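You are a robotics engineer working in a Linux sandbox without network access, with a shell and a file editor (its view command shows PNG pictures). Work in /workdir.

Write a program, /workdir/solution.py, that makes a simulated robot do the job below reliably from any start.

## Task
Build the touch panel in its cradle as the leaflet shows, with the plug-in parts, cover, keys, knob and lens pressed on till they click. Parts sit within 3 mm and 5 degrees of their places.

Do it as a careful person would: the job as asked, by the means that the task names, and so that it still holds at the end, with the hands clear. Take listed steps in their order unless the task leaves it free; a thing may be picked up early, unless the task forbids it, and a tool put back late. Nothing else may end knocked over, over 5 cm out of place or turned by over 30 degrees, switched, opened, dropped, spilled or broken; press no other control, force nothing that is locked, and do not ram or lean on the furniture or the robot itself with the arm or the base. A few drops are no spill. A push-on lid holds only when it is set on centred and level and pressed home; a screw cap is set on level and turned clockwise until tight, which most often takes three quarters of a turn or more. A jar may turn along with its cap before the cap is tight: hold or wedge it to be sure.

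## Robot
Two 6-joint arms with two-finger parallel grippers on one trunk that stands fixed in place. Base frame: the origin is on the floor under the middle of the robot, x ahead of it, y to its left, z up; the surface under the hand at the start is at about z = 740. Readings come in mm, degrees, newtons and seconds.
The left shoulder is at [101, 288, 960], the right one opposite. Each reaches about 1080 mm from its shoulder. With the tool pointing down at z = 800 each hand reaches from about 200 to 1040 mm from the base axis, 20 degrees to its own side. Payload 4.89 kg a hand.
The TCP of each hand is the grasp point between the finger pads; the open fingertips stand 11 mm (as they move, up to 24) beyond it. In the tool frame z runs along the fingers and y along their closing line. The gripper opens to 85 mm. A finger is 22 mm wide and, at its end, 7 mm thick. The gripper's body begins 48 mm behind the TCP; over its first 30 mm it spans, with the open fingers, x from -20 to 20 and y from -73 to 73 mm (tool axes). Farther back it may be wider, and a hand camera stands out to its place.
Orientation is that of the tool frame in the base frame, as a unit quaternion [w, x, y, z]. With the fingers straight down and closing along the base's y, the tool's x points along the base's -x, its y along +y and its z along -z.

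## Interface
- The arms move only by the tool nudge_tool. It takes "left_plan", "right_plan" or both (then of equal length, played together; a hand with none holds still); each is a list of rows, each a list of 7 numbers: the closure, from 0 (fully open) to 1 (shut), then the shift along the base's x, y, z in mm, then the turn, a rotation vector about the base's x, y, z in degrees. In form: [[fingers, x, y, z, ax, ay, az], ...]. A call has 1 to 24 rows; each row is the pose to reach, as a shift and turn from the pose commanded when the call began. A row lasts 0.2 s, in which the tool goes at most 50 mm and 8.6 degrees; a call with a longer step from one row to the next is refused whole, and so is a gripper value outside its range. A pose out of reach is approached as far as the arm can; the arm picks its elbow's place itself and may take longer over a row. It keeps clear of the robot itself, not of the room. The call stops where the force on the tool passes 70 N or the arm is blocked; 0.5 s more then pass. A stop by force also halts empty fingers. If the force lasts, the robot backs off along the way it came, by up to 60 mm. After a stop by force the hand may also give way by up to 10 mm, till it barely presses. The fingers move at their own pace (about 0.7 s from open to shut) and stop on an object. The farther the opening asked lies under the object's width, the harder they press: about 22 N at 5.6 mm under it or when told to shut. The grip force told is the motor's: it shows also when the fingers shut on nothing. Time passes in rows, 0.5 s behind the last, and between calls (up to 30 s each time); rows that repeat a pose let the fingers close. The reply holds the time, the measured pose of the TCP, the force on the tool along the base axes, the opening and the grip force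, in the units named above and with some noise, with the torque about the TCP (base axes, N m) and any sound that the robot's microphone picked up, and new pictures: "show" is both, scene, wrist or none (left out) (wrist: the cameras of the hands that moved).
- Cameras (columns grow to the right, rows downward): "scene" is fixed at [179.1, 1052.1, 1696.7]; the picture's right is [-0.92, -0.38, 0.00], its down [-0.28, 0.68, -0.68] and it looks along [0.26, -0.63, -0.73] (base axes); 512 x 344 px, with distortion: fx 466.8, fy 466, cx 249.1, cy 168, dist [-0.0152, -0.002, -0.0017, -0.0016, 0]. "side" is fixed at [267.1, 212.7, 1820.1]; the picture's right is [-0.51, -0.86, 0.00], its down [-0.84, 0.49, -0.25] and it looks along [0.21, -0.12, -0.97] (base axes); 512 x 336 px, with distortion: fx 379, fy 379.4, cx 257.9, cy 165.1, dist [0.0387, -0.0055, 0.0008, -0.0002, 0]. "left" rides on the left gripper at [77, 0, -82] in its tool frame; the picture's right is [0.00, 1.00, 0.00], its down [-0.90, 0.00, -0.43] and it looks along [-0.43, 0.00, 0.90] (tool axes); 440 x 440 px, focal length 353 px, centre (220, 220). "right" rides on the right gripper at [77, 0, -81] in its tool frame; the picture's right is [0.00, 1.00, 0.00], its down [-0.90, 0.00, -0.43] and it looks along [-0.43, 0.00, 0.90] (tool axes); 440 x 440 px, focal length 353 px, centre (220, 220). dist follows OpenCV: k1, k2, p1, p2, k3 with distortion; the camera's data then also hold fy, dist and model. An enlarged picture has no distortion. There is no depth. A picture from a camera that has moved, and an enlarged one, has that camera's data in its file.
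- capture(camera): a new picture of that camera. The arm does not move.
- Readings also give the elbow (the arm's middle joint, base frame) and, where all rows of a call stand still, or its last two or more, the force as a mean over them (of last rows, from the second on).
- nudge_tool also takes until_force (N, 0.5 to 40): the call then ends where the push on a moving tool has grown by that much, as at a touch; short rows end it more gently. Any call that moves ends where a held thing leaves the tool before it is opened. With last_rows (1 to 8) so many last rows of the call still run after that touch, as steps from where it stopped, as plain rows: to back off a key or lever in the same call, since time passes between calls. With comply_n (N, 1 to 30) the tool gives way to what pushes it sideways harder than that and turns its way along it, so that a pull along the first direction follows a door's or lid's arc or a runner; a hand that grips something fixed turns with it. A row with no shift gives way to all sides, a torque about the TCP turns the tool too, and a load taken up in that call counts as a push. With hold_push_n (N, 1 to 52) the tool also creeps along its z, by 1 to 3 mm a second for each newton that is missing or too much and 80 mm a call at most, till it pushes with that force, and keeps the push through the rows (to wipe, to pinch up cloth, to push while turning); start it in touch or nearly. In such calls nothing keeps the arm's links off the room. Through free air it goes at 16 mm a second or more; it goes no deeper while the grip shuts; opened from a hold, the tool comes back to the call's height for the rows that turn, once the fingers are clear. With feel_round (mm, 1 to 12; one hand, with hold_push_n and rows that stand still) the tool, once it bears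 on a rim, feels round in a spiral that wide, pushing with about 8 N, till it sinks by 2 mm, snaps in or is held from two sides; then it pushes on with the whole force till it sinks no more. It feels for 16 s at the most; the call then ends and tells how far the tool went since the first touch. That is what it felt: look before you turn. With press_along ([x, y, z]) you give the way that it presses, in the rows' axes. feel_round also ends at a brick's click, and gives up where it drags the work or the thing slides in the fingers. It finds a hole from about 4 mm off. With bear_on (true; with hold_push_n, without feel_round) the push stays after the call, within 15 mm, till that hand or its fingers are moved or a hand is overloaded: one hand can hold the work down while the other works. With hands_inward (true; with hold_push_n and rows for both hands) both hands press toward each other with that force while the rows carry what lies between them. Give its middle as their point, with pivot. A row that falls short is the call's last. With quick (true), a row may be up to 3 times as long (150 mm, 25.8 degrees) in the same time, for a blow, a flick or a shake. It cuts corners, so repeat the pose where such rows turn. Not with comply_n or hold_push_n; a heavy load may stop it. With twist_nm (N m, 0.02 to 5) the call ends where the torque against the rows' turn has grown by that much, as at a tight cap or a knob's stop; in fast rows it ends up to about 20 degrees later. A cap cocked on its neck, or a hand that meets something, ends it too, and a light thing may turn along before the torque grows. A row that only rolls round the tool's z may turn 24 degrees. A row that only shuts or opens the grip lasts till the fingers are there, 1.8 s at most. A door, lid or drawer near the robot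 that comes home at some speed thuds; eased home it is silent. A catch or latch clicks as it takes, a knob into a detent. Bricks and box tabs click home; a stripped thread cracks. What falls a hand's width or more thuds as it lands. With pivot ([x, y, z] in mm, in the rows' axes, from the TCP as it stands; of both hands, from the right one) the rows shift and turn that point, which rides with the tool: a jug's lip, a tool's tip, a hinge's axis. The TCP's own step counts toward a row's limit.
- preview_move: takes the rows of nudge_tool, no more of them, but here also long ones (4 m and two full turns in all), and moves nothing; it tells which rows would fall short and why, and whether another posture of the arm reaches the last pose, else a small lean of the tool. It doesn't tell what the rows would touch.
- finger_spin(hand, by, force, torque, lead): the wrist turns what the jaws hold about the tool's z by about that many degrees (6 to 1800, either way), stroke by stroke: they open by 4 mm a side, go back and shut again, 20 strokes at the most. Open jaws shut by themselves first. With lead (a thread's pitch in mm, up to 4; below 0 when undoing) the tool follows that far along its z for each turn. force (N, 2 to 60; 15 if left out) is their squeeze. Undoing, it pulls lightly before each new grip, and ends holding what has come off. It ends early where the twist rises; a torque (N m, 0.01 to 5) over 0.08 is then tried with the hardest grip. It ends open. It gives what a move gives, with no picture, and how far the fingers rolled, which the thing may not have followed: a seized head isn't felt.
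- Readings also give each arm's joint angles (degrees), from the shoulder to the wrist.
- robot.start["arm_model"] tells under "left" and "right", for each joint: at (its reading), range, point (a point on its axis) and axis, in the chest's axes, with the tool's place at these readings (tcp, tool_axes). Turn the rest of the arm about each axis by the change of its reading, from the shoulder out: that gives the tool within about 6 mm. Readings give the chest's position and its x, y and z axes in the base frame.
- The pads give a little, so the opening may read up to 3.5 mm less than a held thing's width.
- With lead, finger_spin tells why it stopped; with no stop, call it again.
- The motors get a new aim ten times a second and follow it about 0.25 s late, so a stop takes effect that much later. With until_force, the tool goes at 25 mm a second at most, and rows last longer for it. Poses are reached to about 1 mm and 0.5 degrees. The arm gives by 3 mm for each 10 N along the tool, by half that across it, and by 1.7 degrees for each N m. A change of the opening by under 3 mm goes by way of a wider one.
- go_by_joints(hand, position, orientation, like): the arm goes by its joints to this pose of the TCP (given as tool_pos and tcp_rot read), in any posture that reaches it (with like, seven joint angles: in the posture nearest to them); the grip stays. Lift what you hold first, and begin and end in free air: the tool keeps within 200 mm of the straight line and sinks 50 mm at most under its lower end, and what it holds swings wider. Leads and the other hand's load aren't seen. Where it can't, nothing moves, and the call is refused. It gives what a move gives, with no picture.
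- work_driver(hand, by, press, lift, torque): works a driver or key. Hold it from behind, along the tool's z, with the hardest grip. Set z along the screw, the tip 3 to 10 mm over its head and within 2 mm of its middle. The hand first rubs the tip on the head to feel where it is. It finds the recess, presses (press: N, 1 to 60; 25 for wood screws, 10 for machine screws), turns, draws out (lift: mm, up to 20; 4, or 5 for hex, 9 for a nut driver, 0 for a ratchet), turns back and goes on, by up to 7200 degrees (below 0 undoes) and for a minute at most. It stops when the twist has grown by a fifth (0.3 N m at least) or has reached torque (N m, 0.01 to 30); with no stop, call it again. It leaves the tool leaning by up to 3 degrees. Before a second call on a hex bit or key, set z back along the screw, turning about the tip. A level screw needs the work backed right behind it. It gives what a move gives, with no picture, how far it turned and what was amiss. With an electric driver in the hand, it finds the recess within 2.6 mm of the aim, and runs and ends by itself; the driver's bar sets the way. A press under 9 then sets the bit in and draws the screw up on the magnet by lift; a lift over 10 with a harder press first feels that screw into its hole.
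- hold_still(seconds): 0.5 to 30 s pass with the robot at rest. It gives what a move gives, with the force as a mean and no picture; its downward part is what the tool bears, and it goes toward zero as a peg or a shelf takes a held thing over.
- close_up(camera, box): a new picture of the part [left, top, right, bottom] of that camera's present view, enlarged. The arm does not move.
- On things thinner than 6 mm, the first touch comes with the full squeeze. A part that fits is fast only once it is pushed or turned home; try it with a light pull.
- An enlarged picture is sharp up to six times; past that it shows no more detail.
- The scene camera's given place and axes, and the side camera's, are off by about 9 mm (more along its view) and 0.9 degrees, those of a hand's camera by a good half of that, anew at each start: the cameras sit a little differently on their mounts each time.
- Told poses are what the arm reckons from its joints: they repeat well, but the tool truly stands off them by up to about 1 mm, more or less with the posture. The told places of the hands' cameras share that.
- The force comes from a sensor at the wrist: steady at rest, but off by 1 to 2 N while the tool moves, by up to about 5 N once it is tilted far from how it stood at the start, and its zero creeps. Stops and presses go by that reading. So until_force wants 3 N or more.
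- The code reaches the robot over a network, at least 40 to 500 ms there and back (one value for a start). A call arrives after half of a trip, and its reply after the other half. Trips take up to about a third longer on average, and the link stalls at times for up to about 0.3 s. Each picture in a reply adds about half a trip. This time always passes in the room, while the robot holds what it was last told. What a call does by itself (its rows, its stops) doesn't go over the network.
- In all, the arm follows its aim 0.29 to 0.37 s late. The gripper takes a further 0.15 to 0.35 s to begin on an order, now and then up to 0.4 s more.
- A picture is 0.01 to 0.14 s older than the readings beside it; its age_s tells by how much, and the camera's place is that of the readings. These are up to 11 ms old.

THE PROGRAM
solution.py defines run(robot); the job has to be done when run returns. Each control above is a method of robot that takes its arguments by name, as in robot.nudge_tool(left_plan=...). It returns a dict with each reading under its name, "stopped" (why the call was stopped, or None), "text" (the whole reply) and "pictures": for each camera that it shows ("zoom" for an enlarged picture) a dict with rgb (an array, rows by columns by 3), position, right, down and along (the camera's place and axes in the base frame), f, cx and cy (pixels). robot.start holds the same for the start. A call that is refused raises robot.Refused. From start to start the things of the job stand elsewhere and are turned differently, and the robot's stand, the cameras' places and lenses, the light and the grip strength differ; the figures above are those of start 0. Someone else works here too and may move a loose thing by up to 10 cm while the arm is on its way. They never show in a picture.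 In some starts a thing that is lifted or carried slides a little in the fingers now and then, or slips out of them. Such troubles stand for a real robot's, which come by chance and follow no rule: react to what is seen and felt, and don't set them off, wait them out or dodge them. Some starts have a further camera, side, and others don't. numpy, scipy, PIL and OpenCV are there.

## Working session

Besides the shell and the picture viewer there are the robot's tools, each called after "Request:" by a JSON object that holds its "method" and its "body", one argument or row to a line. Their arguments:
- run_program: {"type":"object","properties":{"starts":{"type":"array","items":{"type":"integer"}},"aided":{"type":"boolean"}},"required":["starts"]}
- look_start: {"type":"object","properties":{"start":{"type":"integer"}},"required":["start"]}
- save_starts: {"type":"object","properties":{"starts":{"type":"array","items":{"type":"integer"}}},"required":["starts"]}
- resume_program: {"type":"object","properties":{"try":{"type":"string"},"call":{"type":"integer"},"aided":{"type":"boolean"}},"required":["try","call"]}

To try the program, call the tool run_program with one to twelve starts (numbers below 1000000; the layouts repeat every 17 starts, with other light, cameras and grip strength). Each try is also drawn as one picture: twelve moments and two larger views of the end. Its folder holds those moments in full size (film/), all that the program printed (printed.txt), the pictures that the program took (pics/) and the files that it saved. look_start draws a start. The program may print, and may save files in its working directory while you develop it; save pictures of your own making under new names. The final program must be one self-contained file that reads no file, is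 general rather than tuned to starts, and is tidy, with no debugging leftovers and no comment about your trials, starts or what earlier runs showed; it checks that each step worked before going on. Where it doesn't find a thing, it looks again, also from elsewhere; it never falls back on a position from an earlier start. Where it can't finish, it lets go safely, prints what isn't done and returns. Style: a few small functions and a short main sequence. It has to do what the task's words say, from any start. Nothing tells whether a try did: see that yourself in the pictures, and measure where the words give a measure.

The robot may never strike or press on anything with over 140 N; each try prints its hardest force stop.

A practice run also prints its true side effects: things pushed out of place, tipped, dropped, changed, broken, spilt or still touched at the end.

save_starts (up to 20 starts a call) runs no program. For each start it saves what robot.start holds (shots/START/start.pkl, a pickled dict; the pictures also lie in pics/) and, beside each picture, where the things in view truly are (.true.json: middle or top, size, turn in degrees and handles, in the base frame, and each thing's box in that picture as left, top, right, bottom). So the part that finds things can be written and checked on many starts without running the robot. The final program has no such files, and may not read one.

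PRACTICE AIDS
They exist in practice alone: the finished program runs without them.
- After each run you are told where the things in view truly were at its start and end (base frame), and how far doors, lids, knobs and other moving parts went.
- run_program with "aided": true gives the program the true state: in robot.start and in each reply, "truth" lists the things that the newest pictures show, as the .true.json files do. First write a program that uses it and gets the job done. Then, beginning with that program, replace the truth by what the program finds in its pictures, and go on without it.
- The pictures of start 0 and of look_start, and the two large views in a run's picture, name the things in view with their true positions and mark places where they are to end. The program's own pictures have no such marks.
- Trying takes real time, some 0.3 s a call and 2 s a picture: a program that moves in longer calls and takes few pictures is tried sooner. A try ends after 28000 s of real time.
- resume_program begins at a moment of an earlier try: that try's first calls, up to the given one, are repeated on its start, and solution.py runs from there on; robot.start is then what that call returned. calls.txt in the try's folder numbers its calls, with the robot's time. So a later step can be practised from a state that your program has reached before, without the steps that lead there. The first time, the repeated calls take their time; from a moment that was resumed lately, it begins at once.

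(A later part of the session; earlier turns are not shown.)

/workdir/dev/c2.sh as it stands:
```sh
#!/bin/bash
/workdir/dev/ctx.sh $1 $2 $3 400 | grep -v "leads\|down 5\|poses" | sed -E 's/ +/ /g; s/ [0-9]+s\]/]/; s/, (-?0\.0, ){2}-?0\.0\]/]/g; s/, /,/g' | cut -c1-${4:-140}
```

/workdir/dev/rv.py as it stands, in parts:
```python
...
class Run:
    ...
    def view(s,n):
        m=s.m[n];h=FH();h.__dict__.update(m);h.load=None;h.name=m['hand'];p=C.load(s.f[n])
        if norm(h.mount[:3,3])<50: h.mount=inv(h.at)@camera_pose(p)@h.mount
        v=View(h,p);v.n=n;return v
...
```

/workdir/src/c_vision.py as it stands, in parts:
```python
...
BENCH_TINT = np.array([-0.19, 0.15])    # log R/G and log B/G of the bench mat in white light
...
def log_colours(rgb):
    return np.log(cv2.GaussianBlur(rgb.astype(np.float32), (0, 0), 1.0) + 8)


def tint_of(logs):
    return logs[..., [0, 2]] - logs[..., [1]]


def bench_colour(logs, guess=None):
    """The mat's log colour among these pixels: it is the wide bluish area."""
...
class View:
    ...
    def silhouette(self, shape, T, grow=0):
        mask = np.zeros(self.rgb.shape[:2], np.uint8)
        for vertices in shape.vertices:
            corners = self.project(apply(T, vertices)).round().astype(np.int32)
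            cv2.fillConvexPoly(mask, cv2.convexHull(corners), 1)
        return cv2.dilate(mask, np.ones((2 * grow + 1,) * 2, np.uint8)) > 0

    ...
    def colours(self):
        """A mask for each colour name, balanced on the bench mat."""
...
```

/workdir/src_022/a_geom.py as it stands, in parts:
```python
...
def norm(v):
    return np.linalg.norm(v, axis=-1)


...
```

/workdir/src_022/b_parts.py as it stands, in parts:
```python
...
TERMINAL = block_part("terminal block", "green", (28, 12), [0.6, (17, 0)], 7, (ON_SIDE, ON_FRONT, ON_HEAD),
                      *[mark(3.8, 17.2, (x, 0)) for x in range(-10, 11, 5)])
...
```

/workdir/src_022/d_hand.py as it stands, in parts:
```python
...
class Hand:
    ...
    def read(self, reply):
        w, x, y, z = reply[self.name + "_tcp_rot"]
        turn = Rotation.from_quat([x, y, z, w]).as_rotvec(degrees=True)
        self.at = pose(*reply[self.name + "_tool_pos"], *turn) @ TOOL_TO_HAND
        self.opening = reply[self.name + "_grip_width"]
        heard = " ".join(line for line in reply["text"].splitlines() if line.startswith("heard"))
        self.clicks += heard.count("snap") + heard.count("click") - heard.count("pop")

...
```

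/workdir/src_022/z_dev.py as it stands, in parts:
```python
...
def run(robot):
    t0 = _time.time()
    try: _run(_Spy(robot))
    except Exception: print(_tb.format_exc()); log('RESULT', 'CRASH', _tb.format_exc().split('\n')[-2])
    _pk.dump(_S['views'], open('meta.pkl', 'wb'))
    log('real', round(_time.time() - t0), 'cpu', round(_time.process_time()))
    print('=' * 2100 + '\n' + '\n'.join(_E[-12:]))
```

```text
truly, at the start (base frame, mm): back shell middle [635.0, 434.0, 761.0], turned -87.0 degrees; circuit board middle [480.0, 459.0, 747.0], turned -84.0 degrees; spacer middle [493.0, 43.0, 751.0], turned -125.0 degrees; spacer middle [506.0, 341.0, 751.0], turned 151.0 degrees; spacer middle [385.0, 283.0, 751.0], turned 42.0 degrees; spacer middle [719.0, 182.0, 751.0], turned -63.0 degrees; display carrier middle [445.0, -184.0, 746.0], turned 75.0 degrees; display module middle [670.0, 627.0, 748.0], turned -18.0 degrees; cover glass middle [597.0, -201.0, 749.0], turned 1.0 degrees; relay middle [345.0, 392.0, 748.0], turned 50.0 degrees; relay middle [328.0, 34.0, 748.0], turned 84.0 degrees; terminal block middle [713.0, 87.0, 748.0], turned 73.0 degrees; buzzer middle [655.0, 164.0, 747.0], turned 161.0 degrees; front cover middle [617.0, -61.0, 768.0], turned -100.0 degrees; green key cap middle [433.0, 102.0, 748.0], turned 35.0 degrees; yellow key cap middle [444.0, 1.0, 748.0], turned 172.0 degrees
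truly, at the end (base frame, mm): back shell middle [560.0, 200.0, 771.0], turned -90.0 degrees; circuit board middle [560.0, 199.0, 767.0], turned -90.0 degrees; spacer middle [518.0, 272.0, 773.0], turned -111.0 degrees; spacer middle [603.0, 272.0, 773.0], turned 152.0 degrees; spacer middle [518.0, 128.0, 773.0], turned 87.0 degrees; spacer middle [602.0, 128.0, 773.0], turned -64.0 degrees; display carrier middle [560.0, 200.0, 790.0], turned -90.0 degrees; display module middle [574.0, 212.0, 790.0], turned -90.0 degrees; cover glass middle [574.0, 212.0, 795.0], turned 90.0 degrees; relay middle [541.0, 244.0, 770.0], turned -90.0 degrees; relay middle [579.0, 243.0, 770.0], turned -91.0 degrees; terminal block middle [541.0, 154.0, 770.0], turned 90.0 degrees; buzzer middle [579.0, 153.0, 769.0], turned 162.0 degrees; front cover middle [560.0, 200.0, 786.0], turned -90.0 degrees; green key cap middle [527.0, 254.0, 804.0], turned 0.0 degrees; yellow key cap middle [527.0, 224.0, 804.0], turned 180.0 degrees
26 1070s] host [-0.27  0.09  0.   -0.   -0.   -0.  ] 0.93 28
[630 1076s] settled [-0.4  -0.41 15.33  0.    0.12 -0.01]
[631 1080s]    >> heard: snap
[631 1080s] down 5 [-0.1   0.19  0.33  0.   -0.04 -0.09] 1
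[637 1087s] CHECK knob [-0.43 -0.63 -0.47 -0.19  0.18  0.  ] 0.92 0.92
The touch panel is built.
[637 1087s] RESULT 0 0
[638 1092s] real 1144 cpu 133
====================================================================================================================================================================================================================================================================================================================================================================================================================================================================================================================================================================================================================================================================================================================================================================================================================================================================================================================================================================================================================================================================================================================================================================================================================================================================================================================================================================================================================================================================================================================================================================================================================================================================================================================================================================================================================================================================================================================================================================================================================================================================================================================================================================================
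[637] RESULT 0 0
[638] real 1144 cpu 133

start 113: the program ran to its end; ended at 1095 s after 680 calls; force stops 0; side effects: none; picture: runs/022_start113/film.png
truly, at the start (base frame, mm): back shell middle [626.0, 280.0, 761.0], turned -77.0 degrees; circuit board middle [474.0, 298.0, 747.0], turned -89.0 degrees; spacer middle [416.0, 110.0, 751.0], turned -55.0 degrees; spacer middle [383.0, 94.0, 751.0], turned 123.0 degrees; spacer middle [427.0, 67.0, 751.0], turned -119.0 degrees; spacer middle [454.0, 177.0, 751.0], turned 171.0 degrees; display carrier middle [469.0, -168.0, 746.0], turned -89.0 degrees; display module middle [496.0, 450.0, 746.0], turned 3.0 degrees; cover glass middle [636.0, -371.0, 748.0], turned 6.0 degrees; relay middle [346.0, 196.0, 748.0], turned 39.0 degrees; relay middle [404.0, 459.0, 748.0], turned 137.0 degrees; terminal block middle [666.0, -75.0, 748.0], turned -40.0 degrees; buzzer middle [427.0, -42.0, 747.0], turned -73.0 degrees; front cover middle [620.0, -201.0, 768.0], turned -88.0 degrees; green key cap middle [462.0, -433.0, 748.0], turned 7.0 degrees; yellow key cap middle [429.0, 23.0, 748.0], turned -57.0 degrees
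truly, at the end (base frame, mm): back shell middle [560.0, 50.0, 771.0], turned -90.0 degrees; circuit board middle [560.0, 49.0, 767.0], turned -90.0 degrees; spacer middle [518.0, 122.0, 773.0], turned -84.0 degrees; spacer middle [518.0, -22.0, 773.0], turned 138.0 degrees; spacer middle [602.0, -22.0, 773.0], turned -134.0 degrees; spacer middle [602.0, 121.0, 773.0], turned 171.0 degrees; display carrier middle [560.0, 49.0, 790.0], turned -90.0 degrees; display module middle [574.0, 61.0, 790.0], turned -90.0 degrees; cover glass middle [574.0, 61.0, 795.0], turned 90.0 degrees; relay middle [579.0, 93.0, 770.0], turned 90.0 degrees; terminal block middle [541.0, 3.0, 770.0], turned -90.0 degrees; buzzer middle [579.0, 3.0, 769.0], turned -42.0 degrees; front cover middle [560.0, 50.0, 786.0], turned -90.0 degrees; green key cap middle [527.0, 104.0, 804.0], turned 90.0 degrees; yellow key cap middle [527.0, 74.0, 804.0], turned 180.0 degrees; blue key cap middle [527.0, 44.0, 804.0], turned 0.0 degrees
  -0.  ] 0.23 11
[672 1081s] settled [ 0.27 -0.66 15.25  0.12  0.09 -0.17]
[673 1085s]    >> heard: snap
[673 1085s] down 5 [ 0.37 -0.46  0.55  0.12  0.25 -0.01] 1
[679 1091s] CHECK knob [ 0.09 -0.17 -0.27  0.14  0.01  0.  ] 0.96 0.93
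The touch panel is built.
[679 1091s] RESULT 0 0
[680 1095s] real 1174 cpu 151
====================================================================================================================================================================================================================================================================================================================================================================================================================================================================================================================================================================================================================================================================================================================================================================================================================================================================================================================================================================================================================================================================================================================================================================================================================================================================================================================================================================================================================================================================================================================================================================================================================================================================================================================================================================================================================================================================================================================================================================================================================================================================================================================================================================================
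[381] SETBACK it doesn't lie there any more
[679] RESULT 0 0
[680] real 1174 cpu 151
```

```bash
cd /workdir && sed -i "s/'=' \* 2100/'=' * 1900/" src/z_dev.py; dev/c2.sh 022_start107 160 350 170 | head -60; cat dev/rv.py dev/st.py; ls runs/022_start107/pics | sed -n 40,75p | tr '\n' ' '
```

```text
[160] hover [ 0.12 -0.37 0.01 0. -0. 0.19] 1.0 1.0
[162] gripped 12.0 12 [-0.58 0.21 -0.04 0.03 -0.11 -0.19]
[163] ref [ 0.37 0.12 0. 0. -0. -0.15] 0.87
[166] held [([-0.0,-0.0,0.1],0.83),([-0.0,-0.0,0.1],0.83)]
[167] >> stopped in row 16 (left hand): the held thing left the tool; the commanded pose is now the measured one
[167] SETBACK it slipped in the fingers
[168] LOST terminal block (713.9 27.3 809.5 yaw -70.9 tilt 0.2) 0.0
[180] study terminal block 0.0 (707.7 55.8 715.8 yaw 10.6 tilt 0.0) -24.2
[190] search [(0.64,[541.0,170.0,739.0]),(0.64,[721.0,2.0,801.0]),(0.64,[741.0,-18.0,754.0]),(0.64,[711.0,42.0,711.0]),(0.64,[749.0,15.0,751.0]),(0.64,[671.0,112.0,756.0]
[200] study terminal block 0.39 (537.8 159.7 750.0 yaw -172.7 tilt 92.6) 2.6
[210] study terminal block 0.24 (720.1 -12.4 814.2 yaw 179.8 tilt 92.1) 67.6
[220] study terminal block 0.31 (736.1 -11.7 762.0 yaw 0.0 tilt 94.0) 15.3
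[232] study terminal block 0.25 (731.3 75.5 767.3 yaw -145.3 tilt 89.0) 13.2
[242] study terminal block 0.33 (740.3 10.2 757.1 yaw 89.7 tilt 92.8) 9.9
[252] study terminal block 0.32 (665.9 107.1 771.9 yaw -40.3 tilt 90.2) 17.9
[262] study terminal block 0.0 (641.2 323.9 708.1 yaw -6.3 tilt 0.0) -31.8
[293] study terminal block 0.39 (537.8 159.7 750.2 yaw -173.1 tilt 92.4) 2.9
[324] study terminal block 0.42 (535.5 177.1 749.4 yaw 7.0 tilt 87.7) 3.0
[346] RESULT 17 0
[347] real 1029 cpu 227
"""offline access to the views of a run, by call number"""
import glob,sys,time,pickle,json
sys.path.insert(0,'/workdir/dev')
for f in('a_geom','b_parts','c_vision','d_hand','e_job'): exec(compile(open(f'/workdir/src/{f}.py').read(),f,'exec'))
import cam as C
np.set_printoptions(suppress=True, linewidth=200, legacy='1.25')
def log(*a): pass
def keep(**k): pass
def show(T): return f"({T[0,3]:.1f} {T[1,3]:.1f} {T[2,3]:.1f} yaw {yaw_of(T):.1f} tilt {tilt_of(T):.1f})"
KINDS={k.name:k for k in [CRADLE]+[s.kind for s in STEPS]}
class FH: pass
class Run:
    def __init__(s,name):
        s.name=name;s.dir=f'/workdir/runs/{name}';s.m=pickle.load(open(s.dir+'/meta.pkl','rb'));s.keep=s.m.pop('keep',[])
        fs=sorted((f for f in glob.glob(s.dir+'/pics/*.png') if '/000_' not in f),key=lambda f:int(f.split('/')[-1].split('_')[0]))
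        s.ns=[n for n in s.m if n];fs=fs[len(fs)-len(s.ns):];assert len(fs)==len(s.ns),(len(fs),len(s.ns));s.f=dict(zip(s.ns,fs))
    def view(s,n):
        m=s.m[n];h=FH();h.__dict__.update(m);h.load=None;h.name=m['hand'];p=C.load(s.f[n])
        if norm(h.mount[:3,3])<50: h.mount=inv(h.at)@camera_pose(p)@h.mount
        v=View(h,p);v.n=n;return v
    def between(s,a,b): return [n for n in s.ns if a<=n<=b]
def overlay(v,shape,T,im=None,col=(255,0,0),others=()):
    im=v.rgb.copy() if im is None else im
    for u,w in v.edges(shape,T,others)[1].round().astype(int): im[w:w+2,u:u+2]=col
    return im
if __name__=='__main__':
    ims=[];lab=[];cols=int(sys.argv[1]);size=int(sys.argv[2])
    for a in sys.argv[3:]:
        if 'start' in a: r=Run(a);continue
        lo,hi=(a.split('-')*2)[:2]
        for n in r.between(int(lo),int(hi)): ims.append(cv2.resize(r.view(n).rgb,(size,size),interpolation=cv2.INTER_AREA));lab.append(f'{r.name[9:]}:{n}')
    C.sheet(ims,cols,'/workdir/view/s.png',lab)
"""sheet of the study views: st.py COLS SIZE RUN n n ... (n = call number of the study's last view)"""
exec(open('/workdir/dev/rv.py').read().split("if __name__")[0])
ims=[];lab=[];cols=int(sys.argv[1]);size=int(sys.argv[2])
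for a in sys.argv[3:]:
    if 'start' in a: r=Run(a);continue
    for n in [n for n in r.ns if n<=int(a)][-3:]:
        ims.append(cv2.resize(r.view(n).rgb[90:350,90:350],(size,size),interpolation=cv2.INTER_AREA));lab.append(f'{r.name[9:]}:{n}')
C.sheet(ims,cols,'/workdir/view/s.png',lab)
051_left.png 060_right.json 060_right.png 064_right.json 064_right.png 068_right.json 068_right.png 071_right.json 071_right.png 076_right.json 076_right.png 080_right.json 080_right.png 090_zoom.json 090_zoom.png 094_left.json 094_left.png 101_zoom.json 101_zoom.png 104_left.json 104_left.png 108_left.json 108_left.png 111_left.json 111_left.png 114_left.json 114_left.png 116_left.json 116_left.png 125_zoom.json 125_zoom.png 129_zoom.json 129_zoom.png 132_left.json 132_left.png 136_left.json 
```

```bash
cd /workdir && python3 dev/rv.py 3 440 022_start107 169-190
```

```text
(no output)
```

View /workdir/view/s.png

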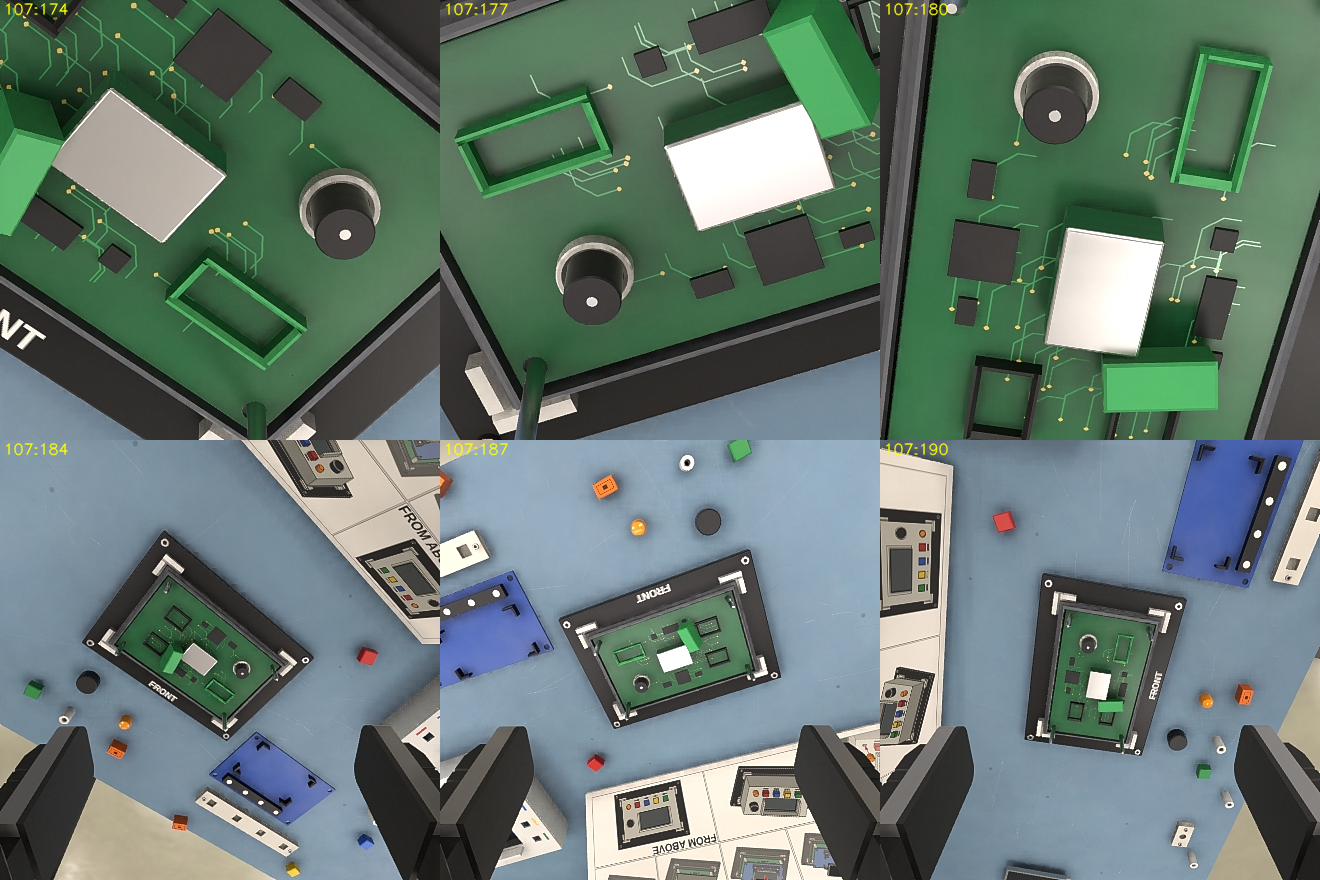

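```bash
cd /workdir && cat src/x_tumble.py; cat dev/tum.py; sed -n 165,169p runs/022_start107/calls_full.txt | cut -c1-260; ls runs | cut -d_ -f1 | uniq -c | tr '\n' ' '; grep -l "DROP" runs/*/printed.txt | tr '\n' ' '
```

```text
def _run(robot):
    bench = Bench(robot)
    persist(bench, find_cradle)
    rng = np.random.default_rng(int(bench.hand.cradle[0, 3] * 100))
    res = []
    for kind in (BUZZER, TERMINAL, RELAY, SPACER, KEYS[rng.choice(list(KEYS))], LENS, KNOB):
        log('=====', kind.name)
        step = Step(kind, CRADLE, pose(0, 0, 10), 5); bench.misses, bench.unable = [], None
        tilts = []
        def drop(bench):
            T, views = find(bench, step)
            g = choose_grasp(bench, kind, T, views, [T])
            if not g: raise DeadEnd
            pick(bench, g); hand = bench.hand
            hand.go(raised(hand.aim, 60)); hand.move(hand.aim @ pose(ax=rng.uniform(-25, 25), ay=rng.uniform(30, 60)), rest=1)
            at = hand.at @ hand.load.held; hand.load = None
            hand.move(hand.aim, opening=60, rest=3); hand.go(at_travel(levelled(hand.aim)))
            bench.upset.add(kind); bench.expect(kind, levelled(at, bench.level)); log('dropped', show(at))
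            return True
        def right(bench):
            T, views = find(bench, step); tilts.append(round(tilt_of(T)))
            if not fallen(T): return True
            grasp = grasp_to_bench(bench, kind, T, views)
            if grasp is None:
                bench.unable = bench.hand
                raise Setback("no grasp of it is in reach")
            if hemmed_in(bench, kind, T, grasp): return drag_clear(bench, kind, T)
            pick(bench, grasp); set_down(bench, grasp.place)
        ok = persist(bench, drop) and persist(bench, right)
        res.append(f"{kind.name[:6]}{tilts}{'' if ok else 'FAIL'}")
    for hand in bench.hands: bench.park(hand)
    _E.append(' '.join(res))
exec(open('/workdir/dev/rv.py').read().split("if __name__")[0])
def log(*a): print('  ',*a[1:])
for a in sys.argv[1:]:
    if 'start' in a: r=Run(a);continue
    n=int(a);vs=[r.view(k) for k in [m for m in r.ns if m<=n][-3:]]
    k=[k for k in r.keep if k['n']==n][0];kind=KINDS[k['kind']];t=time.time();print(r.name[9:],n,end='')
    m,T=best_pose(kind,vs,kind.lies(*lumps(kind,vs,levelled(k['rough'],740),25,[])))
165 261.9 nudge_tool left 3 [1.0, 0.0, 0.0, 58.0, 0.0, 0.0, -0.0] {} -> [837.9, 153.7, 841.4] [-0.4, 0.1, -0.1] 12.0 28.5 []
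166 261.9 close_up  0  {'camera': 'left', 'box': [137, 198, 308, 369]} -> ['2.57 times; it has an f, cx and cy of its own']
167 265.9 nudge_tool left 17 [1.0, -146.16, -150.09, -0.35, -0.0, 0.06, -121.88] {} -> [713.4, 27.0, 839.9] [0.5, 1.0, -0.5] 0.0 20.2 ['stopped in row 16 (left hand): the held thing left the tool; the commanded pose is now the measured one']
168 267.5 nudge_tool left 4 [1.0, 0.0, 0.0, 0.0, 0.0, 0.0, 0.0] {} -> [713.8, 27.2, 840.7] [-0.6, 0.0, 0.6] 0.0 21.1 []
169 269.3 nudge_tool left 3 [0.92, 0.0, 0.0, 0.0, 0.0, 0.0, 0.0] {} -> [713.8, 27.2, 840.7] [-0.6, 0.3, 0.6] 8.0 0.0 []
      1 002       1 003       1 004       1 005       9 006       2 007       1 008       1 009      12 010       1 011       1 012       1 013       1 014       1 015       1 016       3 017      12 018       1 019       1 020      12 021      12 022 
```

```bash
cd /workdir && cat > dev/green.py <<'P'
exec(open('/workdir/dev/rv.py').read().split("if __name__")[0])
import os
for d in sorted(glob.glob('/workdir/runs/02[12]_start*')):
    r=Run(os.path.basename(d))
    ks=[k for k in r.keep if k['what']=='check' and k['kind']=='terminal block']
    if not ks: continue
    k=ks[0];v=r.view(k['n'])
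    logs=log_colours(v.rgb);logs-=bench_colour(logs,v.hand.mat)
    ins=v.silhouette(TERMINAL.shape,k['target']);out=~v.silhouette(TERMINAL.shape,k['target'],25)
    g=v.colours['green'];G=logs[...,1];S=norm(tint_of(logs)+BENCH_TINT)
    f=lambda X,m:np.percentile(X[m&g],[10,50,90]).round(2) if (m&g).any() else None
    print(r.name,'G in',f(G,ins),'out',f(G,out),' S in',f(S,ins),'out',f(S,out), round(g[ins].mean(),2))
P
python3 dev/green.py
```

```text
021_start11 G in [-0.41  0.22  0.25] out [-0.34 -0.22 -0.14]  S in [0.8  0.83 1.16] out [0.36 0.45 0.56] 0.87
021_start12 G in [-0.47  0.3   0.31] out [-0.37 -0.2  -0.11]  S in [0.82 0.85 1.09] out [0.43 0.54 0.69] 0.85
021_start15 G in [-0.63  0.17  0.18] out [-0.53 -0.33 -0.24]  S in [0.79 0.84 1.09] out [0.44 0.53 0.68] 0.85
021_start17 G in [-0.39  0.36  0.39] out [-0.19 -0.05  0.07]  S in [0.71 0.76 1.14] out [0.31 0.37 0.49] 0.87
021_start18 G in [-0.72  0.15  0.17] out [-0.6  -0.32 -0.11]  S in [0.76 0.8  1.15] out [0.34 0.5  0.64] 0.85
021_start22 G in [-0.65  0.12  0.13] out [-0.57 -0.34 -0.24]  S in [0.8  0.83 1.12] out [0.42 0.53 0.69] 0.85
021_start25 G in [-0.48  0.21  0.23] out [-0.33 -0.18 -0.1 ]  S in [0.7  0.77 1.14] out [0.34 0.41 0.55] 0.87
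021_start26 G in [-0.71  0.16  0.18] out [-0.43 -0.2  -0.11]  S in [0.62 0.7  1.13] out [0.29 0.36 0.44] 0.87
021_start27 G in [-0.53  0.26  0.28] out [-0.25 -0.14 -0.06]  S in [0.73 0.77 1.15] out [0.31 0.38 0.5 ] 0.87
021_start3 G in [-0.17  0.4   0.41] out [-0.36 -0.12  0.04]  S in [0.84 0.87 1.1 ] out [0.42 0.52 0.67] 0.85
021_start30 G in [-0.52  0.19  0.2 ] out [-0.36 -0.21 -0.11]  S in [0.68 0.75 1.13] out [0.31 0.37 0.48] 0.87
021_start31 G in [-0.67  0.09  0.11] out [-0.63 -0.41 -0.33]  S in [0.8  0.84 1.1 ] out [0.45 0.54 0.68] 0.85
022_start102 G in [-0.45  0.34  0.36] out [-0.19 -0.07  0.02]  S in [0.73 0.77 1.15] out [0.3  0.37 0.48] 0.87
022_start103 G in [-0.24  0.21  0.22] out [-0.53 -0.28 -0.13]  S in [0.83 0.86 1.13] out [0.48 0.55 0.69] 0.85
022_start104 G in [-0.15  0.2   0.21] out [-0.52 -0.31 -0.16]  S in [0.83 0.87 1.09] out [0.48 0.54 0.66] 0.85
022_start105 G in [-0.07  0.33  0.35] out [-0.38 -0.15 -0.01]  S in [0.82 0.84 1.1 ] out [0.44 0.52 0.65] 0.85
022_start106 G in [-0.5   0.3   0.31] out [-0.41 -0.2  -0.11]  S in [0.79 0.84 1.1 ] out [0.43 0.52 0.69] 0.85
022_start108 G in [-0.37  0.24  0.26] out [-0.33 -0.18 -0.09]  S in [0.54 0.79 1.12] out [0.33 0.41 0.54] 0.86
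022_start109 G in [-0.53  0.29  0.31] out [-0.4  -0.19 -0.12]  S in [0.79 0.82 1.1 ] out [0.44 0.52 0.65] 0.85
022_start110 G in [-0.52  0.23  0.25] out [-0.32 -0.19 -0.1 ]  S in [0.74 0.79 1.15] out [0.32 0.4  0.52] 0.87
022_start111 G in [-0.36  0.26  0.28] out [-0.28 -0.13 -0.05]  S in [0.69 0.77 1.15] out [0.31 0.38 0.51] 0.86
022_start112 G in [-0.65  0.21  0.23] out [-0.33 -0.17 -0.07]  S in [0.68 0.74 1.15] out [0.3  0.38 0.48] 0.87
022_start113 G in [-0.51  0.3   0.31] out [-0.25 -0.1  -0.02]  S in [0.71 0.77 1.15] out [0.33 0.42 0.53] 0.88
```

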